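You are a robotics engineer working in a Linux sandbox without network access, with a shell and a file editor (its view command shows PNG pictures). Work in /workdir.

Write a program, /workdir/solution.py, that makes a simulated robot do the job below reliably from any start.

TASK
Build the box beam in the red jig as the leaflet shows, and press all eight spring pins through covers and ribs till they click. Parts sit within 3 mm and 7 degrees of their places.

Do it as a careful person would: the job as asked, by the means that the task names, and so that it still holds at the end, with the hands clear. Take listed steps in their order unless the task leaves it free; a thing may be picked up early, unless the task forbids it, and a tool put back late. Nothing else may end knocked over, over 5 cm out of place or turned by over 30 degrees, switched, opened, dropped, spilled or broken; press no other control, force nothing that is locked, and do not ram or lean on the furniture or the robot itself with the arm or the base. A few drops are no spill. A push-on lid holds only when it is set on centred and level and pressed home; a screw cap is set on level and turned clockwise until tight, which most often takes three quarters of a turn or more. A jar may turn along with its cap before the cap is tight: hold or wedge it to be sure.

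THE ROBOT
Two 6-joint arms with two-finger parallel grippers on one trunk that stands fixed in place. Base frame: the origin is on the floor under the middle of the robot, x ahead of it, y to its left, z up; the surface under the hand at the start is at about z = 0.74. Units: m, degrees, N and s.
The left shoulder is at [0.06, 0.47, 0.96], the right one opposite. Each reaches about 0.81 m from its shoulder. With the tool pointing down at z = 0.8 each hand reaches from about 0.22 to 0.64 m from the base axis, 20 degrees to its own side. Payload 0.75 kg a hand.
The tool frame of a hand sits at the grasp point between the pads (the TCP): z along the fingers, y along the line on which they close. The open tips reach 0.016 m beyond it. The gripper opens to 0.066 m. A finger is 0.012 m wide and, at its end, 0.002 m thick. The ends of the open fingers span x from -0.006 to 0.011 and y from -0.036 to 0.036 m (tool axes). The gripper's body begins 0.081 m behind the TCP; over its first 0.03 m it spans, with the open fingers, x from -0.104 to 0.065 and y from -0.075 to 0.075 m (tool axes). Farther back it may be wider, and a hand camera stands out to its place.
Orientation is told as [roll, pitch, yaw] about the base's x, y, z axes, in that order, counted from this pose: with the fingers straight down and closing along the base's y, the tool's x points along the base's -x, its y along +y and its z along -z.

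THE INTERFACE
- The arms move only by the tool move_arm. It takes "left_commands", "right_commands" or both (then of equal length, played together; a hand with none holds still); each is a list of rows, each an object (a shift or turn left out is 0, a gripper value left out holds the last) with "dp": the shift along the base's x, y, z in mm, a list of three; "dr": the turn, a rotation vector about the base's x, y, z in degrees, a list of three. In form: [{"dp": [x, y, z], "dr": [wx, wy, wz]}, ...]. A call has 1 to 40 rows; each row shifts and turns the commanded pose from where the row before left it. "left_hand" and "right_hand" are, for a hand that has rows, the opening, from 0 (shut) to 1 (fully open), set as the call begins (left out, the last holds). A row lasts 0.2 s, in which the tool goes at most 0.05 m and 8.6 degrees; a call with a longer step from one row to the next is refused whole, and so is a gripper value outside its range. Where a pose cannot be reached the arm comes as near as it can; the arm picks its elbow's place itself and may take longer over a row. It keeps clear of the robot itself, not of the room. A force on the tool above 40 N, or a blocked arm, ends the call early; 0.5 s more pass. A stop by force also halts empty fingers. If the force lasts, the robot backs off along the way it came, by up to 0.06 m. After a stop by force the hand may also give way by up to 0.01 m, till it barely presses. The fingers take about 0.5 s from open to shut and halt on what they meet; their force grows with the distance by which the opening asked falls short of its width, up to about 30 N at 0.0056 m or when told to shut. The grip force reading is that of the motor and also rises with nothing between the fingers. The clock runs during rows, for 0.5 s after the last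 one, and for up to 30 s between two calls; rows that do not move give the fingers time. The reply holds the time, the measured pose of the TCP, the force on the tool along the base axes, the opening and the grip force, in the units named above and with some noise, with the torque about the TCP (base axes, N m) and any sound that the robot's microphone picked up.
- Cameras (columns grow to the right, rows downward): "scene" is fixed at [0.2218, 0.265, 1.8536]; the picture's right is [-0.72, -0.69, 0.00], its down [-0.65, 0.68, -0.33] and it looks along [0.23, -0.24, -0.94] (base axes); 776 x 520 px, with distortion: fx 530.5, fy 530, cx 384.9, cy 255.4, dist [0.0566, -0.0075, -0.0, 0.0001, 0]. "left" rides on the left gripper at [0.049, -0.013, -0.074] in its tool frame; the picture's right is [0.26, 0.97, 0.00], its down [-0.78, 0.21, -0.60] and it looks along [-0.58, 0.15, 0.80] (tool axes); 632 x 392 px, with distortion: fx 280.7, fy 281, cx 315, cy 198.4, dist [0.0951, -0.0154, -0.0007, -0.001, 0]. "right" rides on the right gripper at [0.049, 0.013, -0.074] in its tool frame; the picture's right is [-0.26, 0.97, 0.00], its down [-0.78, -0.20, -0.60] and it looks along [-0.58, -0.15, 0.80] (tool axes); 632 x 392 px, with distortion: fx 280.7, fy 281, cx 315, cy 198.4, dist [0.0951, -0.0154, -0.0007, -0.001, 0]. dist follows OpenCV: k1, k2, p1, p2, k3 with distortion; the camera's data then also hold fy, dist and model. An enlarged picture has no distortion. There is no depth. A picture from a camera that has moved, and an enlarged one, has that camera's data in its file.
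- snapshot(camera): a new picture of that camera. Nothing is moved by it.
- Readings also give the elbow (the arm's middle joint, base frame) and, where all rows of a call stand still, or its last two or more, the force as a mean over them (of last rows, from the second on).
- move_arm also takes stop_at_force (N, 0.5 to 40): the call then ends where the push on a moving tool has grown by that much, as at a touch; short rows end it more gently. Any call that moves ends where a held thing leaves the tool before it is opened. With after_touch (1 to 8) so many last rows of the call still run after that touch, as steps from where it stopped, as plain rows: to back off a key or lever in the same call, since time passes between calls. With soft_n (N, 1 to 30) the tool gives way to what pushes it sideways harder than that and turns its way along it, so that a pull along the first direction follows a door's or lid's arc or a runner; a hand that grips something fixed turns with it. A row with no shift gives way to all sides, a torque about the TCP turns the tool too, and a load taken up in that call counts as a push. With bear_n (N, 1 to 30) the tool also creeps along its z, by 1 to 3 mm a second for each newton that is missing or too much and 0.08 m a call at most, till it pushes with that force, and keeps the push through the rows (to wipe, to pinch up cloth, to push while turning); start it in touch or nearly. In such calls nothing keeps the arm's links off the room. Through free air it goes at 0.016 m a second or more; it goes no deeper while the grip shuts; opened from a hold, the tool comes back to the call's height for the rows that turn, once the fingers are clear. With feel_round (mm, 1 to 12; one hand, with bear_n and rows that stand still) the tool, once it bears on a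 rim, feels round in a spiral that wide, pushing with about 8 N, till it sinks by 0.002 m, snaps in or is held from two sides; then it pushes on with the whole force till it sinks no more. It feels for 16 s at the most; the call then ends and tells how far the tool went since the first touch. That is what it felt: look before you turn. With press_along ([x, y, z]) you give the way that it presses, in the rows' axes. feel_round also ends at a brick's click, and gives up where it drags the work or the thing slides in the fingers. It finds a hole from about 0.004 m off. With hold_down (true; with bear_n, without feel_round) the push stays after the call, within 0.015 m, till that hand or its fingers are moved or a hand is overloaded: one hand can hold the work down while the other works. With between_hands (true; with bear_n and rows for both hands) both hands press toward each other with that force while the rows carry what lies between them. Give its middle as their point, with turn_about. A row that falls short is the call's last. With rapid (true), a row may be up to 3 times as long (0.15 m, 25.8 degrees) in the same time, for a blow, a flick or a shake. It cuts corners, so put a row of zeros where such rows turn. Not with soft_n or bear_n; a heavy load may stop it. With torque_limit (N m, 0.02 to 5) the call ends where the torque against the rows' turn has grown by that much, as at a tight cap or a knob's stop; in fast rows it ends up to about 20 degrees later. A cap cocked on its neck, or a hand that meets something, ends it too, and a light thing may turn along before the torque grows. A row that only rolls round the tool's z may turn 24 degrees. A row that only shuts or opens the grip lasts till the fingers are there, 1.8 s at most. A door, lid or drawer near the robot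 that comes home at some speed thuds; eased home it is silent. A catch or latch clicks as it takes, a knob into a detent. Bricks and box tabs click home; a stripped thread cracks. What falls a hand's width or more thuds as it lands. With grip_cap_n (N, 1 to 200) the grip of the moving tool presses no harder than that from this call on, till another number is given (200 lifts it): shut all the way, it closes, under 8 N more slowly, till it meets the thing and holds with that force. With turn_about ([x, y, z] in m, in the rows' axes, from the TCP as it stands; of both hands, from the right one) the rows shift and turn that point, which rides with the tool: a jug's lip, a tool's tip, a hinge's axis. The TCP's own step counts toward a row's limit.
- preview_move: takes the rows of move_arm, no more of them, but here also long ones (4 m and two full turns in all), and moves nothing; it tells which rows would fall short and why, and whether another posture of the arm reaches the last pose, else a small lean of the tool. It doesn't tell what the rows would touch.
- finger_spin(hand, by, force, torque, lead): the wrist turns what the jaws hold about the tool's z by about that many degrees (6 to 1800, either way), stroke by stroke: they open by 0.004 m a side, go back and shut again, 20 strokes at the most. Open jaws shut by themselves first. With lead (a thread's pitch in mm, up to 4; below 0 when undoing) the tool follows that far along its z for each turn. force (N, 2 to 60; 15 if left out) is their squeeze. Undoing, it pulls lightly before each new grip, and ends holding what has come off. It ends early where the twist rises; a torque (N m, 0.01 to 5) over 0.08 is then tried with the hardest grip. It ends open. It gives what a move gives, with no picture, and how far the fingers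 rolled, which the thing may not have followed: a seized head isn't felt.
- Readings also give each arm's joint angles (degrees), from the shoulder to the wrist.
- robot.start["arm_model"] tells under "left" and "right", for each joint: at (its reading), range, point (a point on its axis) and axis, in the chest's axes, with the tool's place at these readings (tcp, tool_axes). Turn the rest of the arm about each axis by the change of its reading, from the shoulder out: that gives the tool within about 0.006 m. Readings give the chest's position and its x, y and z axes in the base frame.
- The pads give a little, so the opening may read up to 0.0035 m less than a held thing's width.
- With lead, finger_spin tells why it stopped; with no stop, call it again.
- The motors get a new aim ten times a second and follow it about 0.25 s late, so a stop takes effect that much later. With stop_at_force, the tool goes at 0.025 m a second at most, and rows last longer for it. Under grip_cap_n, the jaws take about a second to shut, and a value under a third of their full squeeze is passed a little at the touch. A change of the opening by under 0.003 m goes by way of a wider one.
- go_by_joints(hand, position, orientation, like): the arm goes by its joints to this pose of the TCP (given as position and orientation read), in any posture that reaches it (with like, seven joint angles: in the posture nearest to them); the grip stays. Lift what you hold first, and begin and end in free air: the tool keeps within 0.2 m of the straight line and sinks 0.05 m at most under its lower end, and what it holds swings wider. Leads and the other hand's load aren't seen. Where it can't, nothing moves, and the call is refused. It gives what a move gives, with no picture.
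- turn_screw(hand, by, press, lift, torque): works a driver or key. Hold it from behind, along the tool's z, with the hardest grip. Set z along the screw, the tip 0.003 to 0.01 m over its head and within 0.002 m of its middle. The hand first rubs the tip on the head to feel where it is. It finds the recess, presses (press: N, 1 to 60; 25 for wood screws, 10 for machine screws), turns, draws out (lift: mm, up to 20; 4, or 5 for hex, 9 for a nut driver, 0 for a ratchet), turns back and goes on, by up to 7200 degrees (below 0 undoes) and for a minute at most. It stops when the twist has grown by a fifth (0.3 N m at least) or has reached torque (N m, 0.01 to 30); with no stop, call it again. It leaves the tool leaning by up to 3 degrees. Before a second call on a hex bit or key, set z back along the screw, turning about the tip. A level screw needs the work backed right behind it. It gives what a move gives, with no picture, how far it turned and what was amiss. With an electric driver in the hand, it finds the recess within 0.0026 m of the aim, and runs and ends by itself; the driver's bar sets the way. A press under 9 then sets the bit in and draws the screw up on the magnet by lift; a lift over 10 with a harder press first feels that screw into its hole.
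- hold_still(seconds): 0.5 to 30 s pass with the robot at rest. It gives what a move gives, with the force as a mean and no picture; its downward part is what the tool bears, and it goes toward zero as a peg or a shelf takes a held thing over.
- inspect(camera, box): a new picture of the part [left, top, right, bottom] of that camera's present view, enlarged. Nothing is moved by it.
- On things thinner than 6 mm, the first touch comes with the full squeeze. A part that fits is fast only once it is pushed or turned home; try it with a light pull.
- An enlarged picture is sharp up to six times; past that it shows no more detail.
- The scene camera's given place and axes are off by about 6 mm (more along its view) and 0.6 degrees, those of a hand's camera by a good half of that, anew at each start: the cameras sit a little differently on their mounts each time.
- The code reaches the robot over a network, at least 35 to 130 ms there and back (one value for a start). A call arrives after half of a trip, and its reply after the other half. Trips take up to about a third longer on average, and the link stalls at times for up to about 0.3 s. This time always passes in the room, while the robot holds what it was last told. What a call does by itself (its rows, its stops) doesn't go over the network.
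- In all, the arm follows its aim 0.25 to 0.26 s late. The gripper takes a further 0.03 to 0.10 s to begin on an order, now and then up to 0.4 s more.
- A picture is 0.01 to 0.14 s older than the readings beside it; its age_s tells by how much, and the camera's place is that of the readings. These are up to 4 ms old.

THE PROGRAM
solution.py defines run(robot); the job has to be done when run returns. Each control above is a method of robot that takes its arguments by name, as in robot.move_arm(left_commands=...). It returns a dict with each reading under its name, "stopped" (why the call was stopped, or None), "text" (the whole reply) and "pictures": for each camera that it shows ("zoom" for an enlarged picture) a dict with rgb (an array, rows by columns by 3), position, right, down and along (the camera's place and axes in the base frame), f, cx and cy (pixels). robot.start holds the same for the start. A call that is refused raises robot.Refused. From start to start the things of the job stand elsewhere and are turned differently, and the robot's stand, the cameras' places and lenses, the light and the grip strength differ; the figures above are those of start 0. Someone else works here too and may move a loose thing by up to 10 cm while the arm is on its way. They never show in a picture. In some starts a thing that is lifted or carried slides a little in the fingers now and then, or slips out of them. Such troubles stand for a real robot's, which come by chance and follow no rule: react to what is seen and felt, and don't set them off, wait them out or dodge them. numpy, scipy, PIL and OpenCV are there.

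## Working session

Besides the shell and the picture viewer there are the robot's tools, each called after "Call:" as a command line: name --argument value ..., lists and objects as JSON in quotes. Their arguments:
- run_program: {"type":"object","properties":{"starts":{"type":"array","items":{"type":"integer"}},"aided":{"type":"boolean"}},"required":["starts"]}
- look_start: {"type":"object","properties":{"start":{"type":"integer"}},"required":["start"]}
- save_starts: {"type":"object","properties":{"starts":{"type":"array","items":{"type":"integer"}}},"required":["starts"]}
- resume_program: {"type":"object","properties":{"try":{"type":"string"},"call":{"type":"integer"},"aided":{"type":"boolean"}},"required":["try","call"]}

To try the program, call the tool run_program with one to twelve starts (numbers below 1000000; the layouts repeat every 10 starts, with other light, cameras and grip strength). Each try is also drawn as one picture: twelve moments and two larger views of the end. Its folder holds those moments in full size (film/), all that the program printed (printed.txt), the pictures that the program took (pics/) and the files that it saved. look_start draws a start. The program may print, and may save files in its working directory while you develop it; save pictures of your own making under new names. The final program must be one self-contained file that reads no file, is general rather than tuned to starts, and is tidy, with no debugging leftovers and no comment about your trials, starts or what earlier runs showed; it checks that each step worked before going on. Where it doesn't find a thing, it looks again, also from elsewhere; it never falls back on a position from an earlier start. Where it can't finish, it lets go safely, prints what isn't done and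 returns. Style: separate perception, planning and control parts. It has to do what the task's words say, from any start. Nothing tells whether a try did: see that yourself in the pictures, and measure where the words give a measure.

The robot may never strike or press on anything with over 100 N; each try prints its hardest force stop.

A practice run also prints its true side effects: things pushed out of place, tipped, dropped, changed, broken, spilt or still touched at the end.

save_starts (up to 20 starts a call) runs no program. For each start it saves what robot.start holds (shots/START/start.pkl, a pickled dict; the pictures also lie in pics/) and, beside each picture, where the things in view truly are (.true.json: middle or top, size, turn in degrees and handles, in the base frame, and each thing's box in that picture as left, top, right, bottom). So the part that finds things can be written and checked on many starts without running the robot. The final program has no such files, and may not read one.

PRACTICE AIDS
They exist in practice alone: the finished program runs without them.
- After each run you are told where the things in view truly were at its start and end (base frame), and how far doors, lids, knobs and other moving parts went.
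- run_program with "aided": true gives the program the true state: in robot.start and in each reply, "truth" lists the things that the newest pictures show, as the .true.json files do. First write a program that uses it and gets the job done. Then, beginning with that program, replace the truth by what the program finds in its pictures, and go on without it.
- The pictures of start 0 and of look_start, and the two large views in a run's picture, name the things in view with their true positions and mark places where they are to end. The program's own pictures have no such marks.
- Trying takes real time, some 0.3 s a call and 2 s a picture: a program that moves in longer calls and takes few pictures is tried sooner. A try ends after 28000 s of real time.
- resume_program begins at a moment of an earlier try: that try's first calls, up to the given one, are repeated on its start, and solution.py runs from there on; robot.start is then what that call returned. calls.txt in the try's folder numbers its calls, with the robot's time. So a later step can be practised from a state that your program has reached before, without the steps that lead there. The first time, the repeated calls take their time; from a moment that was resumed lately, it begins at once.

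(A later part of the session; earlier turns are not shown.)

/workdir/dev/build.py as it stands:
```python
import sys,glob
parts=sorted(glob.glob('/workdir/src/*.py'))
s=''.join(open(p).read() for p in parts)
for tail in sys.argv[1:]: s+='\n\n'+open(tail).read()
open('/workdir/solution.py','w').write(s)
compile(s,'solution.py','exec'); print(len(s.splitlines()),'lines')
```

View /tmp/two.png

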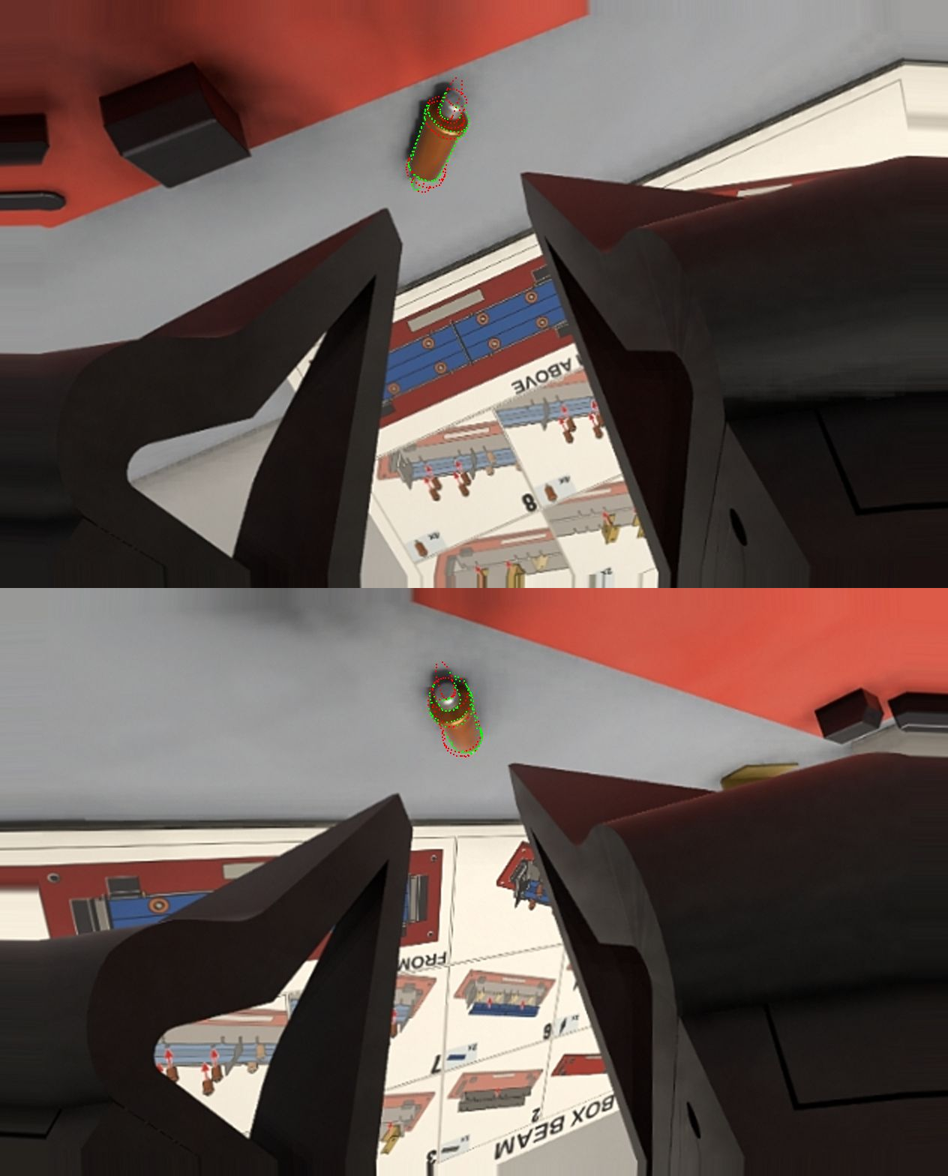

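```bash
cd /workdir; cp -r src /tmp/src_060; python3 dev/build.py; wc solution.py; awk 'length>120' solution.py | wc -l; python3 -c "import solution; print('ok')"; python3 -m pyflakes solution.py 2>&1 | head; grep -n 'open(\|pickle\|truth\|imwrite' solution.py | head; tail -20 solution.py
```

```text
3092 lines
  3092  19755 161876 solution.py
0
ok
python3.13: No module named pyflakes
                        self.hands.back_off(arm)
                    if arm.load:
                        self.hands.discard(arm)
                return self.bench.park(*self.bench.arms)
            except Setback as setback:
                print(setback)


def run(robot):
    job = Job(robot)
    try:
        job.bench.take_stock()
        for goal in GOALS:
            if not job.fill(goal):
                break
    except Setback as setback:
        print(setback)
    job.leave()
    missing = [goal.kind.name for goal in job.open_goals()]
    print("Not done: " + ", ".join(missing) if missing else "The beam is built and all eight pins are home.")
```

Call:
run_program --starts '[166,167,169,170,171,172,173,174,185,176,177,178]'

```text
start 166: the program ran to its end; ended at 1930 s after 880 calls; force stops 0; side effects: none; picture: runs/060_start166/film.png
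truly, at the start (base frame, m): notched channel middle [0.421, 0.097, 0.763], turned -91.0 degrees; flanged rib middle [0.328, 0.014, 0.759], turned -114.0 degrees; flanged rib middle [0.715, 0.336, 0.759], turned 87.0 degrees; flanged rib middle [0.454, 0.294, 0.759], turned 56.0 degrees; flanged rib middle [0.35, 0.309, 0.759], turned -123.0 degrees; baffle plate middle [0.595, 0.43, 0.779], turned -90.0 degrees; baffle plate middle [0.595, 0.39, 0.779], turned -90.0 degrees; baffle plate middle [0.595, 0.35, 0.779], turned -90.0 degrees; hat cover middle [0.362, -0.21, 0.748], turned 16.0 degrees; hat cover middle [0.484, -0.269, 0.748], turned -75.0 degrees; spring pin middle [0.628, 0.052, 0.746], turned 158.0 degrees; spring pin middle [0.685, -0.289, 0.746], turned 38.0 degrees; spring pin middle [0.291, -0.113, 0.746], turned -73.0 degrees; spring pin middle [0.461, -0.149, 0.746], turned 20.0 degrees; spring pin middle [0.49, 0.089, 0.746], turned -167.0 degrees; spring pin middle [0.493, -0.092, 0.746], turned 72.0 degrees
truly, at the end (base frame, m): notched channel middle [0.555, 0.11, 0.773], turned -90.0 degrees; flanged rib middle [0.555, 0.078, 0.771], turned -90.0 degrees; flanged rib middle [0.555, 0.206, 0.771], turned -90.0 degrees; flanged rib middle [0.555, 0.144, 0.771], turned 90.0 degrees; baffle plate middle [0.555, -0.018, 0.785], turned 90.0 degrees; baffle plate middle [0.555, 0.111, 0.785], turned -90.0 degrees; baffle plate middle [0.556, 0.238, 0.785], turned -90.0 degrees; hat cover middle [0.555, 0.047, 0.798], turned -90.0 degrees; hat cover middle [0.555, 0.174, 0.798], turned 90.0 degrees; spring pin middle [0.572, 0.205, 0.803], turned 124.0 degrees; spring pin middle [0.538, 0.017, 0.803], turned 92.0 degrees; spring pin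 middle [0.571, 0.077, 0.803], turned 90.0 degrees; spring pin middle [0.571, 0.145, 0.803], turned 121.0 degrees; spring pin middle [0.538, 0.077, 0.803], turned 33.0 degrees; spring pin middle [0.539, 0.145, 0.803], turned 87.0 degrees; spring pin middle [0.539, 0.205, 0.803], turned 105.0 degrees
the rib is held up, 12 mm short
the fingers don't get down beside the pin, 4 mm short
the left arm's move ended early: stopped in row 8 (left hand): the held thing left the tool; the commanded pose is now the measured one
The beam is built and all eight pins are home.

start 167: the program ran to its end; ended at 1802 s after 780 calls; force stops 0; side effects: none; picture: runs/060_start167/film.png
truly, at the start (base frame, m): notched channel middle [0.375, -0.029, 0.763], turned -98.0 degrees; flanged rib middle [0.527, 0.137, 0.759], turned 7.0 degrees; flanged rib middle [0.565, 0.305, 0.759], turned -76.0 degrees; flanged rib middle [0.511, 0.253, 0.759], turned -78.0 degrees; flanged rib middle [0.431, 0.302, 0.759], turned -103.0 degrees; baffle plate middle [0.595, 0.23, 0.779], turned -90.0 degrees; baffle plate middle [0.595, 0.19, 0.779], turned -90.0 degrees; baffle plate middle [0.595, 0.15, 0.779], turned -90.0 degrees; hat cover middle [0.382, -0.383, 0.748], turned -84.0 degrees; hat cover middle [0.457, -0.34, 0.748], turned -86.0 degrees; spring pin middle [0.366, -0.258, 0.746], turned 22.0 degrees; spring pin middle [0.479, -0.065, 0.749], turned -92.0 degrees; spring pin middle [0.319, -0.203, 0.746], turned 7.0 degrees; spring pin middle [0.529, -0.278, 0.746], turned -114.0 degrees; spring pin middle [0.627, -0.214, 0.748], turned -85.0 degrees; spring pin middle [0.78, -0.43, 0.746], turned 29.0 degrees
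truly, at the end (base frame, m): notched channel middle [0.555, -0.09, 0.773], turned -90.0 degrees; flanged rib middle [0.555, -0.123, 0.771], turned -90.0 degrees; flanged rib middle [0.555, 0.005, 0.771], turned -90.0 degrees; flanged rib middle [0.555, -0.057, 0.771], turned 90.0 degrees; baffle plate middle [0.555, -0.218, 0.785], turned 90.0 degrees; baffle plate middle [0.555, -0.09, 0.785], turned 90.0 degrees; baffle plate middle [0.556, 0.038, 0.785], turned -90.0 degrees; hat cover middle [0.555, -0.154, 0.798], turned -90.0 degrees; hat cover middle [0.555, -0.026, 0.798], turned 90.0 degrees; spring pin middle [0.539, 0.004, 0.803], turned 124.0 degrees; spring pin middle [0.571, -0.056, 0.803], turned 76.0 degrees; spring pin middle [0.572, 0.004, 0.803], turned 69.0 degrees; spring pin middle [0.571, -0.184, 0.803], turned -68.0 degrees; spring pin middle [0.538, -0.184, 0.803], turned 96.0 degrees; spring pin middle [0.539, -0.124, 0.803], turned 39.0 degrees; spring pin middle [0.538, -0.056, 0.803], turned 106.0 degrees
the pin is not where it was
The beam is built and all eight pins are home.

start 169: the program ran to its end; ended at 1892 s after 796 calls; force stops 0; side effects: none; picture: runs/060_start169/film.png
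truly, at the start (base frame, m): notched channel middle [0.43, 0.003, 0.763], turned -91.0 degrees; flanged rib middle [0.335, 0.25, 0.759], turned 172.0 degrees; flanged rib middle [0.551, 0.401, 0.759], turned 100.0 degrees; flanged rib middle [0.708, 0.134, 0.759], turned -164.0 degrees; flanged rib middle [0.438, 0.419, 0.759], turned 165.0 degrees; baffle plate middle [0.595, 0.33, 0.779], turned -90.0 degrees; baffle plate middle [0.595, 0.29, 0.779], turned -90.0 degrees; baffle plate middle [0.595, 0.25, 0.779], turned -90.0 degrees; hat cover middle [0.328, -0.219, 0.748], turned -91.0 degrees; hat cover middle [0.438, -0.237, 0.748], turned 113.0 degrees; spring pin middle [0.65, -0.228, 0.746], turned 49.0 degrees; spring pin middle [0.679, -0.443, 0.746], turned -152.0 degrees; spring pin middle [0.356, -0.377, 0.746], turned -179.0 degrees; spring pin middle [0.648, -0.061, 0.746], turned 153.0 degrees; spring pin middle [0.432, -0.395, 0.746], turned -77.0 degrees; spring pin middle [0.346, 0.046, 0.746], turned -84.0 degrees
truly, at the end (base frame, m): notched channel middle [0.555, 0.01, 0.773], turned -90.0 degrees; flanged rib middle [0.555, 0.043, 0.771], turned 90.0 degrees; flanged rib middle [0.555, -0.023, 0.771], turned -90.0 degrees; flanged rib middle [0.555, -0.085, 0.771], turned 90.0 degrees; baffle plate middle [0.555, -0.118, 0.785], turned 90.0 degrees; baffle plate middle [0.555, 0.01, 0.785], turned -90.0 degrees; baffle plate middle [0.555, 0.138, 0.785], turned -90.0 degrees; hat cover middle [0.556, 0.074, 0.798], turned -90.0 degrees; hat cover middle [0.555, -0.054, 0.798], turned -90.0 degrees; spring pin middle [0.571, -0.024, 0.803], turned 141.0 degrees; spring pin middle [0.539, -0.084, 0.802], turned -177.0 degrees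; spring pin middle [0.538, 0.104, 0.803], turned 121.0 degrees; spring pin middle [0.571, 0.104, 0.803], turned 123.0 degrees; spring pin middle [0.572, -0.084, 0.803], turned 56.0 degrees; spring pin middle [0.572, 0.044, 0.803], turned 73.0 degrees; spring pin middle [0.539, 0.044, 0.803], turned 96.0 degrees
the pin has slid in the fingers
the pin has slid in the fingers
the pin doesn't go in
the pin is not where it was
The beam is built and all eight pins are home.

start 170: the program ran to its end; ended at 2185 s after 982 calls; force stops 0; side effects: none; picture: runs/060_start170/film.png
truly, at the start (base frame, m): notched channel middle [0.418, 0.064, 0.763], turned -90.0 degrees; flanged rib middle [0.489, 0.151, 0.759], turned -4.0 degrees; flanged rib middle [0.442, 0.263, 0.759], turned -121.0 degrees; flanged rib middle [0.501, 0.557, 0.759], turned -164.0 degrees; flanged rib middle [0.336, 0.299, 0.759], turned 74.0 degrees; baffle plate middle [0.595, 0.43, 0.779], turned -90.0 degrees; baffle plate middle [0.595, 0.39, 0.779], turned -90.0 degrees; baffle plate middle [0.595, 0.35, 0.779], turned -90.0 degrees; hat cover middle [0.352, -0.183, 0.748], turned -13.0 degrees; hat cover middle [0.468, -0.162, 0.748], turned -97.0 degrees; spring pin middle [0.413, -0.269, 0.746], turned -16.0 degrees; spring pin middle [0.327, 0.208, 0.746], turned 57.0 degrees; spring pin middle [0.601, -0.31, 0.746], turned 121.0 degrees; spring pin middle [0.369, -0.1, 0.746], turned -81.0 degrees; spring pin middle [0.478, -0.28, 0.746], turned -67.0 degrees; spring pin middle [0.474, 0.043, 0.746], turned 170.0 degrees
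truly, at the end (base frame, m): notched channel middle [0.555, 0.11, 0.773], turned -90.0 degrees; flanged rib middle [0.556, 0.077, 0.771], turned -90.0 degrees; flanged rib middle [0.555, 0.143, 0.771], turned 91.0 degrees; flanged rib middle [0.555, 0.204, 0.771], turned -90.0 degrees; baffle plate middle [0.556, -0.018, 0.785], turned 90.0 degrees; baffle plate middle [0.556, 0.11, 0.785], turned -90.0 degrees; baffle plate middle [0.556, 0.238, 0.785], turned -90.0 degrees; hat cover middle [0.555, 0.174, 0.798], turned 90.0 degrees; hat cover middle [0.555, 0.046, 0.798], turned 90.0 degrees; spring pin middle [0.538, 0.203, 0.803], turned 98.0 degrees; spring pin middle [0.571, 0.203, 0.803], turned 97.0 degrees; spring pin middle [0.539, 0.015, 0.803], turned 94.0 degrees; spring pin middle [0.572, 0.076, 0.802], turned 87.0 degrees; spring pin middle [0.538, 0.144, 0.803], turned 124.0 degrees; spring pin middle [0.571, 0.015, 0.803], turned -56.0 degrees; spring pin middle [0.539, 0.075, 0.803], turned -130.0 degrees
the rib is not seen in the fingers
the left arm's move ended early: stopped in row 1 (left hand): the held thing left the tool; the commanded pose is now the measured one
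the pin has slid in the fingers
the left arm's move ended early: stopped in row 7 (left hand): the held thing left the tool; the commanded pose is now the measured one
the fingers stall as they push the pin
The beam is built and all eight pins are home.

start 171: the program ran to its end; ended at 1959 s after 896 calls; force stops 0; side effects: none; picture: runs/060_start171/film.png
truly, at the start (base frame, m): notched channel middle [0.409, 0.086, 0.763], turned 93.0 degrees; flanged rib middle [0.609, 0.102, 0.759], turned -9.0 degrees; flanged rib middle [0.663, 0.263, 0.759], turned -86.0 degrees; flanged rib middle [0.638, 0.185, 0.759], turned -18.0 degrees; flanged rib middle [0.389, 0.315, 0.759], turned -66.0 degrees; baffle plate middle [0.545, 0.33, 0.779], turned -90.0 degrees; baffle plate middle [0.545, 0.29, 0.779], turned -90.0 degrees; baffle plate middle [0.545, 0.25, 0.779], turned -90.0 degrees; hat cover middle [0.674, -0.314, 0.748], turned 42.0 degrees; hat cover middle [0.626, -0.079, 0.748], turned 102.0 degrees; spring pin middle [0.398, -0.255, 0.746], turned -31.0 degrees; spring pin middle [0.325, -0.301, 0.746], turned 120.0 degrees; spring pin middle [0.523, -0.183, 0.746], turned -101.0 degrees; spring pin middle [0.277, -0.172, 0.746], turned 118.0 degrees; spring pin middle [0.321, -0.018, 0.746], turned 91.0 degrees; spring pin middle [0.436, -0.108, 0.746], turned 10.0 degrees
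truly, at the end (base frame, m): notched channel middle [0.505, 0.01, 0.773], turned 90.0 degrees; flanged rib middle [0.506, -0.023, 0.771], turned -90.0 degrees; flanged rib middle [0.506, 0.043, 0.771], turned 90.0 degrees; baffle plate middle [0.505, -0.118, 0.785], turned 90.0 degrees; baffle plate middle [0.506, 0.01, 0.785], turned -90.0 degrees; baffle plate middle [0.506, 0.138, 0.785], turned -90.0 degrees; hat cover middle [0.506, 0.074, 0.798], turned 90.0 degrees; hat cover middle [0.506, -0.054, 0.798], turned 90.0 degrees; spring pin middle [0.489, 0.044, 0.802], turned 89.0 degrees; spring pin middle [0.522, 0.044, 0.803], turned 99.0 degrees; spring pin middle [0.489, -0.024, 0.803], turned 9.0 degrees; spring pin middle [0.522, 0.104, 0.802], turned 87.0 degrees; spring pin middle [0.49, -0.084, 0.803], turned 26.0 degrees; spring pin middle [0.522, -0.024, 0.803], turned 173.0 degrees; spring pin middle [0.522, -0.084, 0.803], turned -56.0 degrees; spring pin middle [0.489, 0.104, 0.803], turned 70.0 degrees
the fingers shut to 54 mm on the rib
the fingers shut to 0 mm on the rib
the cover has slid in the fingers
the right arm's move ended early: stopped in row 9 (right hand): the held thing left the tool; the commanded pose is now the measured one
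the pin is not where it was
the right arm's move ended early: stopped in row 11 (right hand): the held thing left the tool; the commanded pose is now the measured one
The beam is built and all eight pins are home.

start 172: the program ran to its end; ended at 1983 s after 926 calls; force stops 0; side effects: none; picture: runs/060_start172/film.png
truly, at the start (base frame, m): notched channel middle [0.361, 0.056, 0.763], turned -92.0 degrees; flanged rib middle [0.353, 0.348, 0.759], turned 74.0 degrees; flanged rib middle [0.272, 0.064, 0.759], turned -168.0 degrees; flanged rib middle [0.282, 0.24, 0.759], turned -38.0 degrees; flanged rib middle [0.409, 0.283, 0.759], turned 154.0 degrees; baffle plate middle [0.545, 0.28, 0.779], turned -90.0 degrees; baffle plate middle [0.545, 0.24, 0.779], turned -90.0 degrees; baffle plate middle [0.545, 0.2, 0.779], turned -90.0 degrees; hat cover middle [0.331, -0.393, 0.748], turned 42.0 degrees; hat cover middle [0.443, -0.352, 0.748], turned -96.0 degrees; spring pin middle [0.581, -0.224, 0.746], turned -110.0 degrees; spring pin middle [0.688, -0.272, 0.746], turned -158.0 degrees; spring pin middle [0.583, -0.359, 0.746], turned 164.0 degrees; spring pin middle [0.39, -0.145, 0.746], turned -93.0 degrees; spring pin middle [0.603, -0.076, 0.746], turned -159.0 degrees; spring pin middle [0.354, -0.239, 0.746], turned -173.0 degrees
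truly, at the end (base frame, m): notched channel middle [0.505, -0.04, 0.773], turned -90.0 degrees; flanged rib middle [0.505, -0.073, 0.771], turned -90.0 degrees; flanged rib middle [0.505, -0.135, 0.771], turned 90.0 degrees; flanged rib middle [0.506, -0.006, 0.771], turned 90.0 degrees; baffle plate middle [0.505, -0.168, 0.785], turned 90.0 degrees; baffle plate middle [0.506, -0.04, 0.785], turned -90.0 degrees; baffle plate middle [0.506, 0.088, 0.785], turned -90.0 degrees; hat cover middle [0.505, -0.104, 0.798], turned -90.0 degrees; hat cover middle [0.506, 0.025, 0.798], turned 90.0 degrees; spring pin middle [0.521, -0.074, 0.803], turned 95.0 degrees; spring pin middle [0.488, -0.134, 0.803], turned 56.0 degrees; spring pin middle [0.579, -0.403, 0.746], turned 150.0 degrees; spring pin middle [0.521, -0.134, 0.803], turned 109.0 degrees; spring pin middle [0.522, -0.005, 0.803], turned 102.0 degrees; spring pin middle [0.489, 0.055, 0.803], turned 116.0 degrees; spring pin middle [0.522, 0.055, 0.803], turned 98.0 degrees
the rib is held up, 41 mm short
the baffle isn't home
the pin has slid in the fingers
the fingers stall as they push the pin
the pin is not where it was
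the pin is not where it was
no hand gets at the pin
the pin is not where it was
no hand gets at the pin
no hand gets at the pin
no hand gets at the pin
Not done: pin

start 173: the program ran to its end; ended at 1675 s after 755 calls; force stops 0; side effects: none; picture: runs/060_start173/film.png
truly, at the start (base frame, m): notched channel middle [0.371, 0.101, 0.763], turned -85.0 degrees; flanged rib middle [0.397, 0.305, 0.759], turned 89.0 degrees; flanged rib middle [0.673, 0.198, 0.759], turned 102.0 degrees; flanged rib middle [0.646, 0.109, 0.759], turned -174.0 degrees; flanged rib middle [0.646, 0.323, 0.759], turned 137.0 degrees; baffle plate middle [0.545, 0.33, 0.779], turned -90.0 degrees; baffle plate middle [0.545, 0.29, 0.779], turned -90.0 degrees; baffle plate middle [0.545, 0.25, 0.779], turned -90.0 degrees; hat cover middle [0.272, -0.063, 0.748], turned 104.0 degrees; hat cover middle [0.42, -0.283, 0.748], turned -84.0 degrees; spring pin middle [0.749, -0.328, 0.746], turned 135.0 degrees; spring pin middle [0.292, -0.328, 0.746], turned -161.0 degrees; spring pin middle [0.325, -0.166, 0.746], turned 103.0 degrees; spring pin middle [0.332, -0.26, 0.746], turned -110.0 degrees; spring pin middle [0.41, -0.165, 0.746], turned -19.0 degrees; spring pin middle [0.626, -0.193, 0.746], turned -118.0 degrees
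truly, at the end (base frame, m): notched channel middle [0.505, 0.01, 0.773], turned -90.0 degrees; flanged rib middle [0.505, 0.105, 0.771], turned -90.0 degrees; flanged rib middle [0.506, 0.044, 0.771], turned 90.0 degrees; baffle plate middle [0.505, -0.118, 0.785], turned 90.0 degrees; baffle plate middle [0.506, 0.011, 0.785], turned -90.0 degrees; baffle plate middle [0.506, 0.138, 0.785], turned -90.0 degrees; hat cover middle [0.506, -0.053, 0.798], turned 90.0 degrees; hat cover middle [0.505, 0.075, 0.798], turned 90.0 degrees; spring pin middle [0.489, -0.023, 0.803], turned 113.0 degrees; spring pin middle [0.489, 0.045, 0.803], turned 71.0 degrees; spring pin middle [0.521, 0.104, 0.803], turned 136.0 degrees; spring pin middle [0.522, 0.044, 0.802], turned 88.0 degrees; spring pin middle [0.488, 0.104, 0.803], turned 139.0 degrees; spring pin middle [0.49, -0.083, 0.803], turned 115.0 degrees; spring pin middle [0.522, -0.083, 0.803], turned 111.0 degrees; spring pin middle [0.522, -0.024, 0.803], turned 89.0 degrees
The beam is built and all eight pins are home.

start 174: the program ran to its end; ended at 2092 s after 896 calls; force stops 0; side effects: none; picture: runs/060_start174/film.png
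truly, at the start (base frame, m): notched channel middle [0.363, -0.03, 0.763], turned -90.0 degrees; flanged rib middle [0.487, 0.373, 0.759], turned -161.0 degrees; flanged rib middle [0.58, 0.161, 0.759], turned -80.0 degrees; flanged rib middle [0.346, 0.185, 0.759], turned -153.0 degrees; flanged rib middle [0.415, 0.194, 0.759], turned -79.0 degrees; baffle plate middle [0.545, 0.28, 0.779], turned -90.0 degrees; baffle plate middle [0.545, 0.24, 0.779], turned -90.0 degrees; baffle plate middle [0.545, 0.2, 0.779], turned -90.0 degrees; hat cover middle [0.283, -0.149, 0.748], turned 80.0 degrees; hat cover middle [0.426, -0.259, 0.748], turned 163.0 degrees; spring pin middle [0.661, -0.401, 0.746], turned -98.0 degrees; spring pin middle [0.423, -0.065, 0.746], turned 170.0 degrees; spring pin middle [0.507, -0.406, 0.746], turned -90.0 degrees; spring pin middle [0.274, -0.403, 0.746], turned -152.0 degrees; spring pin middle [0.438, -0.118, 0.75], turned -63.0 degrees; spring pin middle [0.435, -0.177, 0.746], turned -3.0 degrees
truly, at the end (base frame, m): notched channel middle [0.505, -0.04, 0.773], turned -90.0 degrees; flanged rib middle [0.505, 0.055, 0.771], turned -90.0 degrees; baffle plate middle [0.505, 0.088, 0.785], turned -90.0 degrees; baffle plate middle [0.505, -0.04, 0.785], turned -90.0 degrees; baffle plate middle [0.505, -0.168, 0.785], turned 90.0 degrees; hat cover middle [0.505, 0.023, 0.798], turned 90.0 degrees; hat cover middle [0.505, -0.104, 0.798], turned 90.0 degrees; spring pin middle [0.521, -0.007, 0.803], turned 51.0 degrees; spring pin middle [0.488, 0.054, 0.803], turned 105.0 degrees; spring pin middle [0.489, -0.074, 0.802], turned 94.0 degrees; spring pin middle [0.488, -0.007, 0.803], turned 103.0 degrees; spring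 pin middle [0.521, -0.074, 0.803], turned 93.0 degrees; spring pin middle [0.489, -0.135, 0.803], turned 153.0 degrees; spring pin middle [0.521, 0.054, 0.803], turned 101.0 degrees; spring pin middle [0.521, -0.134, 0.803], turned 73.0 degrees
the baffle is not seen in the fingers
no hand gets at the baffle
the left arm's move ended early: stopped in row 11 (left hand): the held thing left the tool; the commanded pose is now the measured one
The beam is built and all eight pins are home.

start 185: the program ran to its end; ended at 2001 s after 979 calls; force stops 0; side effects: none; picture: runs/060_start185/film.png
truly, at the start (base frame, m): notched channel middle [0.378, -0.001, 0.763], turned 94.0 degrees; flanged rib middle [0.364, 0.207, 0.759], turned -17.0 degrees; flanged rib middle [0.375, 0.382, 0.759], turned 89.0 degrees; flanged rib middle [0.458, 0.429, 0.759], turned -146.0 degrees; flanged rib middle [0.666, 0.227, 0.759], turned -126.0 degrees; baffle plate middle [0.545, 0.38, 0.779], turned -90.0 degrees; baffle plate middle [0.545, 0.34, 0.779], turned -90.0 degrees; baffle plate middle [0.545, 0.3, 0.779], turned -90.0 degrees; hat cover middle [0.36, -0.292, 0.748], turned 118.0 degrees; hat cover middle [0.493, -0.366, 0.748], turned -8.0 degrees; spring pin middle [0.627, -0.06, 0.746], turned -172.0 degrees; spring pin middle [0.625, 0.085, 0.746], turned -41.0 degrees; spring pin middle [0.27, 0.052, 0.746], turned 42.0 degrees; spring pin middle [0.407, -0.194, 0.746], turned 87.0 degrees; spring pin middle [0.673, -0.129, 0.746], turned 168.0 degrees; spring pin middle [0.442, -0.119, 0.746], turned -159.0 degrees
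truly, at the end (base frame, m): notched channel middle [0.505, 0.06, 0.773], turned 90.0 degrees; flanged rib middle [0.505, 0.093, 0.771], turned 90.0 degrees; flanged rib middle [0.506, 0.026, 0.771], turned -90.0 degrees; baffle plate middle [0.506, -0.068, 0.785], turned 90.0 degrees; baffle plate middle [0.505, 0.06, 0.785], turned -90.0 degrees; baffle plate middle [0.504, 0.188, 0.785], turned 90.0 degrees; hat cover middle [0.505, 0.123, 0.798], turned 90.0 degrees; hat cover middle [0.505, -0.004, 0.798], turned -89.0 degrees; spring pin middle [0.521, 0.094, 0.803], turned 137.0 degrees; spring pin middle [0.521, 0.154, 0.803], turned 90.0 degrees; spring pin middle [0.488, 0.094, 0.803], turned 101.0 degrees; spring pin middle [0.522, -0.034, 0.803], turned 86.0 degrees; spring pin middle [0.488, 0.154, 0.803], turned 123.0 degrees; spring pin middle [0.489, -0.035, 0.803], turned 93.0 degrees; spring pin middle [0.522, 0.025, 0.803], turned 109.0 degrees; spring pin middle [0.489, 0.025, 0.802], turned 104.0 degrees
the rib is held up, 15 mm short
the rib is held up, 41 mm short
the rib is held up, 40 mm short
the rib is held up, 14 mm short
the rib is held up, 14 mm short
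the baffle is held up, 13 mm short
the cover is not seen in the fingers
the right arm's move ended early: stopped in row 1 (right hand): the held thing left the tool; the commanded pose is now the measured one
the cover is not where it was
The beam is built and all eight pins are home.

start 176: the program ran to its end; ended at 642 s after 297 calls; force stops 0; side effects: none; picture: runs/060_start176/film.png
truly, at the start (base frame, m): notched channel middle [0.421, 0.097, 0.763], turned -91.0 degrees; flanged rib middle [0.328, 0.014, 0.759], turned -114.0 degrees; flanged rib middle [0.715, 0.336, 0.759], turned 87.0 degrees; flanged rib middle [0.454, 0.294, 0.759], turned 56.0 degrees; flanged rib middle [0.35, 0.309, 0.759], turned -123.0 degrees; baffle plate middle [0.595, 0.43, 0.779], turned -90.0 degrees; baffle plate middle [0.595, 0.39, 0.779], turned -90.0 degrees; baffle plate middle [0.595, 0.35, 0.779], turned -90.0 degrees; hat cover middle [0.362, -0.21, 0.748], turned 16.0 degrees; hat cover middle [0.484, -0.269, 0.748], turned -75.0 degrees; spring pin middle [0.628, 0.052, 0.746], turned 158.0 degrees; spring pin middle [0.685, -0.289, 0.746], turned 38.0 degrees; spring pin middle [0.291, -0.113, 0.746], turned -73.0 degrees; spring pin middle [0.461, -0.149, 0.746], turned 20.0 degrees; spring pin middle [0.49, 0.089, 0.746], turned -167.0 degrees; spring pin middle [0.493, -0.092, 0.746], turned 72.0 degrees
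truly, at the end (base frame, m): notched channel middle [0.555, 0.11, 0.773], turned -90.0 degrees; flanged rib middle [0.555, 0.077, 0.771], turned -90.0 degrees; flanged rib middle [0.824, 0.257, 0.749], turned 38.0 degrees; flanged rib middle [0.556, 0.205, 0.771], turned -90.0 degrees; flanged rib middle [0.555, 0.143, 0.771], turned 90.0 degrees; baffle plate middle [0.595, 0.43, 0.779], turned -90.0 degrees; baffle plate middle [0.595, 0.39, 0.779], turned -90.0 degrees; baffle plate middle [0.595, 0.35, 0.779], turned -90.0 degrees; hat cover middle [0.362, -0.21, 0.748], turned 16.0 degrees; hat cover middle [0.484, -0.269, 0.748], turned -75.0 degrees; spring pin middle [0.408, 0.375, 0.746], turned 133.0 degrees; spring pin middle [0.685, -0.289, 0.746], turned 38.0 degrees; spring pin middle [0.291, -0.113, 0.746], turned -73.0 degrees; spring pin middle [0.461, -0.149, 0.746], turned 20.0 degrees; spring pin middle [0.49, 0.089, 0.746], turned -167.0 degrees; spring pin middle [0.493, -0.092, 0.746], turned 72.0 degrees
the left arm's move ended early: stopped in row 6 (left hand): the held thing left the tool; the commanded pose is now the measured one
the rib is held up, 13 mm short
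the rib is held up, 15 mm short
the left arm's move ended early: stopped in row 11 (left hand): the held thing left the tool; the commanded pose is now the measured one
no hand gets at the rib
no hand gets at the rib
no hand gets at the rib
no hand gets at the rib
no hand gets at the rib
Not done: rib, baffle, baffle, baffle, cover, cover, pin, pin, pin, pin, pin, pin, pin, pin

start 177: the program ran to its end; ended at 1636 s after 730 calls; force stops 0; side effects: none; picture: runs/060_start177/film.png
truly, at the start (base frame, m): notched channel middle [0.375, -0.029, 0.763], turned -98.0 degrees; flanged rib middle [0.527, 0.137, 0.759], turned 7.0 degrees; flanged rib middle [0.565, 0.305, 0.759], turned -76.0 degrees; flanged rib middle [0.511, 0.253, 0.759], turned -78.0 degrees; flanged rib middle [0.431, 0.302, 0.759], turned -103.0 degrees; baffle plate middle [0.595, 0.23, 0.779], turned -90.0 degrees; baffle plate middle [0.595, 0.19, 0.779], turned -90.0 degrees; baffle plate middle [0.595, 0.15, 0.779], turned -90.0 degrees; hat cover middle [0.382, -0.383, 0.748], turned -84.0 degrees; hat cover middle [0.457, -0.34, 0.748], turned -86.0 degrees; spring pin middle [0.366, -0.258, 0.746], turned 22.0 degrees; spring pin middle [0.479, -0.065, 0.749], turned -92.0 degrees; spring pin middle [0.319, -0.203, 0.746], turned 7.0 degrees; spring pin middle [0.529, -0.278, 0.746], turned -114.0 degrees; spring pin middle [0.627, -0.214, 0.748], turned -85.0 degrees; spring pin middle [0.78, -0.43, 0.746], turned 29.0 degrees
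truly, at the end (base frame, m): notched channel middle [0.555, -0.09, 0.773], turned -90.0 degrees; flanged rib middle [0.555, -0.185, 0.771], turned 90.0 degrees; flanged rib middle [0.555, -0.124, 0.771], turned -90.0 degrees; baffle plate middle [0.555, -0.219, 0.785], turned 90.0 degrees; baffle plate middle [0.555, -0.091, 0.785], turned 90.0 degrees; baffle plate middle [0.555, 0.038, 0.785], turned -90.0 degrees; hat cover middle [0.555, -0.155, 0.798], turned -90.0 degrees; hat cover middle [0.555, -0.026, 0.798], turned 90.0 degrees; spring pin middle [0.571, 0.004, 0.803], turned 90.0 degrees; spring pin middle [0.538, 0.003, 0.803], turned 91.0 degrees; spring pin middle [0.571, -0.057, 0.803], turned 86.0 degrees; spring pin middle [0.571, -0.185, 0.803], turned -68.0 degrees; spring pin middle [0.538, -0.185, 0.803], turned 77.0 degrees; spring pin middle [0.538, -0.125, 0.803], turned 37.0 degrees; spring pin middle [0.538, -0.057, 0.802], turned 96.0 degrees; spring pin middle [0.571, -0.125, 0.803], turned 76.0 degrees
The beam is built and all eight pins are home.

start 178: the program ran to its end; ended at 1711 s after 776 calls; force stops 0; side effects: none; picture: runs/060_start178/film.png
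truly, at the start (base frame, m): notched channel middle [0.386, 0.0, 0.763], turned -112.0 degrees; flanged rib middle [0.437, 0.316, 0.759], turned 82.0 degrees; flanged rib middle [0.655, 0.202, 0.759], turned -165.0 degrees; flanged rib middle [0.595, 0.433, 0.759], turned -33.0 degrees; flanged rib middle [0.424, 0.249, 0.759], turned 12.0 degrees; baffle plate middle [0.595, 0.33, 0.779], turned -90.0 degrees; baffle plate middle [0.595, 0.29, 0.779], turned -90.0 degrees; baffle plate middle [0.595, 0.25, 0.779], turned -90.0 degrees; hat cover middle [0.34, -0.399, 0.748], turned -93.0 degrees; hat cover middle [0.443, -0.237, 0.748], turned 2.0 degrees; spring pin middle [0.642, -0.052, 0.746], turned -118.0 degrees; spring pin middle [0.516, -0.159, 0.755], turned -3.0 degrees; spring pin middle [0.656, -0.125, 0.746], turned 134.0 degrees; spring pin middle [0.334, -0.28, 0.746], turned -144.0 degrees; spring pin middle [0.496, 0.074, 0.755], turned -82.0 degrees; spring pin middle [0.593, -0.422, 0.746], turned 92.0 degrees
truly, at the end (base frame, m): notched channel middle [0.555, 0.01, 0.773], turned -90.0 degrees; flanged rib middle [0.556, 0.105, 0.771], turned -90.0 degrees; flanged rib middle [0.555, 0.043, 0.771], turned 90.0 degrees; baffle plate middle [0.555, -0.118, 0.785], turned 90.0 degrees; baffle plate middle [0.555, 0.01, 0.785], turned -90.0 degrees; baffle plate middle [0.556, 0.138, 0.785], turned -90.0 degrees; hat cover middle [0.556, 0.075, 0.798], turned 90.0 degrees; hat cover middle [0.555, -0.053, 0.798], turned -90.0 degrees; spring pin middle [0.572, 0.104, 0.803], turned 124.0 degrees; spring pin middle [0.572, -0.024, 0.803], turned 143.0 degrees; spring pin middle [0.572, 0.044, 0.803], turned 79.0 degrees; spring pin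 middle [0.539, 0.044, 0.803], turned 117.0 degrees; spring pin middle [0.539, -0.084, 0.803], turned 94.0 degrees; spring pin middle [0.571, -0.084, 0.803], turned 91.0 degrees; spring pin middle [0.539, 0.104, 0.803], turned 130.0 degrees; spring pin middle [0.539, -0.024, 0.802], turned 88.0 degrees
the cover is not seen in the fingers
The beam is built and all eight pins are home.
```

```bash
cd /workdir; ls runs/060_start172 runs/060_start172/film; ls runs/060_start172/pics | wc -l; tail -150 runs/060_start172/calls.txt | awk '{printf "%s:%s(%s) ", $1,$4,$2}'; echo; echo; tail -130 runs/060_start176/calls.txt | awk '{printf "%s:%s(%s) ", $1,$4,$2}'; echo; ls runs/060_start176/pics | grep png | tr '\n' ' '
```

```text
runs/060_start172:
calls.txt
film
film.png
pics
printed.txt
solution.py

runs/060_start172/film:
00_0s.png
01_51s.png
02_125s.png
03_199s.png
04_296s.png
05_482s.png
06_671s.png
07_1041s.png
08_1217s.png
09_1435s.png
10_1789s.png
11_1983s.png
472
777:move_arm(1611.1) 778:move_arm(1614.4) 779:snapshot(1614.5) 780:move_arm(1617.3) 781:move_arm(1618.3) 782:move_arm(1619.0) 783:move_arm(1621.2) 784:move_arm(1622.5) 785:move_arm(1624.6) 786:snapshot(1624.7) 787:move_arm(1633.4) 788:move_arm(1634.5) 789:snapshot(1634.6) 790:move_arm(1636.9) 791:move_arm(1637.9) 792:move_arm(1638.6) 793:snapshot(1638.7) 794:move_arm(1639.6) 795:move_arm(1640.5) 796:move_arm(1641.7) 797:move_arm(1642.8) 798:move_arm(1645.4) 799:move_arm(1646.4) 800:move_arm(1647.1) 801:snapshot(1647.2) 802:move_arm(1648.1) 803:move_arm(1649.0) 804:move_arm(1650.2) 805:move_arm(1651.3) 806:move_arm(1652.5) 807:move_arm(1653.7) 808:move_arm(1654.8) 809:move_arm(1656.6) 810:move_arm(1659.6) 811:move_arm(1669.4) 812:move_arm(1671.0) 813:snapshot(1671.0) 814:move_arm(1699.0) 815:snapshot(1699.0) 816:move_arm(1708.9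) 817:snapshot(1708.9) 818:move_arm(1711.2) 819:move_arm(1712.2) 820:move_arm(1713.1) 821:move_arm(1715.1) 822:move_arm(1716.8) 823:move_arm(1718.4) 824:move_arm(1720.0) 825:move_arm(1722.3) 826:move_arm(1730.9) 827:move_arm(1732.5) 828:inspect(1732.5) 829:inspect(1732.5) 830:inspect(1732.6) 831:inspect(1732.7) 832:inspect(1732.7) 833:inspect(1732.8) 834:move_arm(1742.1) 835:snapshot(1742.1) 836:move_arm(1744.2) 837:move_arm(1751.7) 838:inspect(1751.7) 839:inspect(1751.8) 840:inspect(1751.9) 841:inspect(1751.9) 842:inspect(1752.0) 843:inspect(1752.0) 844:move_arm(1761.4) 845:snapshot(1761.4) 846:move_arm(1763.5) 847:move_arm(1770.8) 848:inspect(1770.9) 849:inspect(1770.9) 850:inspect(1771.0) 851:inspect(1771.0) 852:inspect(1771.1) 853:inspect(1771.2) 854:move_arm(1780.3) 855:snapshot(1780.3) 856:move_arm(1789.2) 857:move_arm(1794.3) 858:snapshot(1794.4) 859:move_arm(1797.5) 860:snapshot(1797.5) 861:move_arm(1806.3) 862:move_arm(1809.0) 863:move_arm(1817.6) 864:move_arm(1818.6) 865:snapshot(1818.6) 866:move_arm(1822.2) 867:snapshot(1822.3) 868:move_arm(1829.5) 869:snapshot(1829.5) 870:move_arm(1834.5) 871:move_arm(1843.1) 872:inspect(1843.1) 873:inspect(1843.2) 874:inspect(1843.3) 875:inspect(1843.3) 876:inspect(1843.4) 877:inspect(1843.4) 878:move_arm(1853.7) 879:move_arm(1855.0) 880:snapshot(1855.1) 881:move_arm(1857.9) 882:move_arm(1865.9) 883:inspect(1865.9) 884:inspect(1866.0) 885:inspect(1866.1) 886:inspect(1866.1) 887:inspect(1866.2) 888:inspect(1866.2) 889:move_arm(1874.8) 890:snapshot(1874.8) 891:move_arm(1883.5) 892:move_arm(1892.1) 893:move_arm(1893.5) 894:snapshot(1893.5) 895:move_arm(1897.2) 896:snapshot(1897.2) 897:move_arm(1906.0) 898:move_arm(1908.7) 899:move_arm(1917.3) 900:move_arm(1918.2) 901:snapshot(1918.3) 902:move_arm(1922.0) 903:snapshot(1922.0) 904:move_arm(1929.8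) 905:snapshot(1929.9) 906:move_arm(1934.6) 907:move_arm(1943.2) 908:inspect(1943.2) 909:inspect(1943.3) 910:inspect(1943.3) 911:inspect(1943.4) 912:inspect(1943.4) 913:inspect(1943.5) 914:move_arm(1951.5) 915:snapshot(1951.5) 916:move_arm(1956.5) 917:move_arm(1964.1) 918:inspect(1964.1) 919:inspect(1964.2) 920:inspect(1964.2) 921:inspect(1964.3) 922:inspect(1964.3) 923:inspect(1964.4) 924:move_arm(1972.4) 925:snapshot(1972.5) 926:move_arm(1982.8) 

168:move_arm(394.2) 169:move_arm(395.2) 170:move_arm(395.9) 171:snapshot(396.0) 172:move_arm(397.4) 173:move_arm(398.5) 174:move_arm(399.5) 175:move_arm(400.2) 176:move_arm(401.4) 177:move_arm(402.6) 178:snapshot(402.6) 179:move_arm(404.0) 180:snapshot(404.1) 181:move_arm(405.4) 182:snapshot(405.4) 183:move_arm(407.8) 184:snapshot(407.8) 185:move_arm(409.7) 186:snapshot(409.8) 187:move_arm(412.0) 188:move_arm(412.9) 189:move_arm(413.9) 190:snapshot(414.0) 191:move_arm(415.3) 192:move_arm(416.5) 193:move_arm(417.4) 194:move_arm(418.2) 195:move_arm(419.4) 196:move_arm(420.6) 197:move_arm(421.5) 198:move_arm(424.1) 199:snapshot(424.1) 200:move_arm(432.9) 201:move_arm(434.2) 202:snapshot(434.3) 203:move_arm(440.9) 204:snapshot(440.9) 205:move_arm(443.7) 206:move_arm(444.7) 207:move_arm(445.4) 208:move_arm(446.4) 209:move_arm(448.4) 210:snapshot(448.4) 211:move_arm(454.4) 212:snapshot(454.4) 213:move_arm(456.6) 214:move_arm(457.6) 215:move_arm(458.4) 216:snapshot(458.4) 217:move_arm(459.9) 218:move_arm(461.0) 219:move_arm(462.0) 220:move_arm(462.8) 221:move_arm(463.9) 222:move_arm(465.1) 223:move_arm(466.1) 224:move_arm(468.6) 225:snapshot(468.7) 226:move_arm(475.7) 227:snapshot(475.7) 228:move_arm(483.6) 229:snapshot(483.6) 230:move_arm(486.6) 231:move_arm(487.6) 232:move_arm(488.3) 233:move_arm(489.3) 234:move_arm(491.3) 235:snapshot(491.3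) 236:move_arm(494.0) 237:move_arm(496.4) 238:go_by_joints(497.2) 239:move_arm(505.8) 240:inspect(505.8) 241:inspect(505.9) 242:inspect(506.0) 243:inspect(506.0) 244:inspect(506.1) 245:inspect(506.1) 246:inspect(506.2) 247:inspect(515.1) 248:inspect(515.1) 249:inspect(515.2) 250:inspect(515.3) 251:inspect(515.3) 252:inspect(515.4) 253:inspect(515.5) 254:move_arm(526.1) 255:move_arm(527.4) 256:snapshot(527.5) 257:move_arm(538.7) 258:move_arm(547.5) 259:move_arm(549.0) 260:inspect(549.1) 261:inspect(549.1) 262:inspect(549.2) 263:inspect(549.3) 264:inspect(549.3) 265:inspect(549.4) 266:inspect(549.5) 267:move_arm(560.0) 268:move_arm(560.8) 269:snapshot(560.8) 270:move_arm(571.8) 271:move_arm(580.4) 272:move_arm(581.3) 273:inspect(581.4) 274:inspect(581.5) 275:inspect(581.5) 276:inspect(581.6) 277:inspect(581.6) 278:inspect(581.7) 279:inspect(581.8) 280:move_arm(592.2) 281:move_arm(593.0) 282:snapshot(593.1) 283:move_arm(603.4) 284:move_arm(612.0) 285:move_arm(613.0) 286:inspect(613.0) 287:inspect(613.1) 288:inspect(613.1) 289:inspect(613.2) 290:inspect(613.3) 291:inspect(613.3) 292:inspect(613.4) 293:move_arm(623.8) 294:move_arm(624.5) 295:snapshot(624.6) 296:move_arm(641.0) 297:move_arm(641.8) 
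000_left.png 000_right.png 000_scene.png 008_zoom.png 009_zoom.png 010_zoom.png 011_zoom.png 012_zoom.png 013_zoom.png 014_zoom.png 017_left.png 019_left.png 022_left.png 026_left.png 029_left.png 032_left.png 039_right.png 042_right.png 045_right.png 048_right.png 050_right.png 054_right.png 061_left.png 076_zoom.png 077_zoom.png 078_zoom.png 079_zoom.png 080_zoom.png 081_zoom.png 082_zoom.png 086_left.png 096_left.png 098_left.png 107_left.png 113_left.png 116_left.png 120_left.png 126_left.png 129_left.png 131_left.png 138_left.png 140_left.png 144_left.png 154_left.png 157_left.png 160_left.png 166_left.png 169_left.png 173_left.png 180_left.png 182_left.png 184_left.png 186_left.png 188_left.png 192_right.png 193_zoom.png 199_left.png 207_left.png 209_left.png 211_left.png 213_left.png 215_left.png 219_left.png 229_left.png 232_left.png 234_left.png 241_left.png 243_left.png 247_left.png 257_left.png 259_left.png 261_left.png 267_left.png 273_zoom.png 274_zoom.png 275_zoom.png 276_zoom.png 277_zoom.png 278_zoom.png 279_zoom.png 280_zoom.png 281_zoom.png 282_zoom.png 283_zoom.png 284_zoom.png 285_zoom.png 286_zoom.png 290_left.png 294_zoom.png 295_zoom.png 296_zoom.png 297_zoom.png 298_zoom.png 299_zoom.png 300_zoom.png 304_left.png 308_zoom.png 309_zoom.png 310_zoom.png 311_zoom.png 312_zoom.png 313_zoom.png 314_zoom.png 318_left.png 322_zoom.png 323_zoom.png 324_zoom.png 325_zoom.png 326_zoom.png 327_zoom.png 328_zoom.png 332_left.png 
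```

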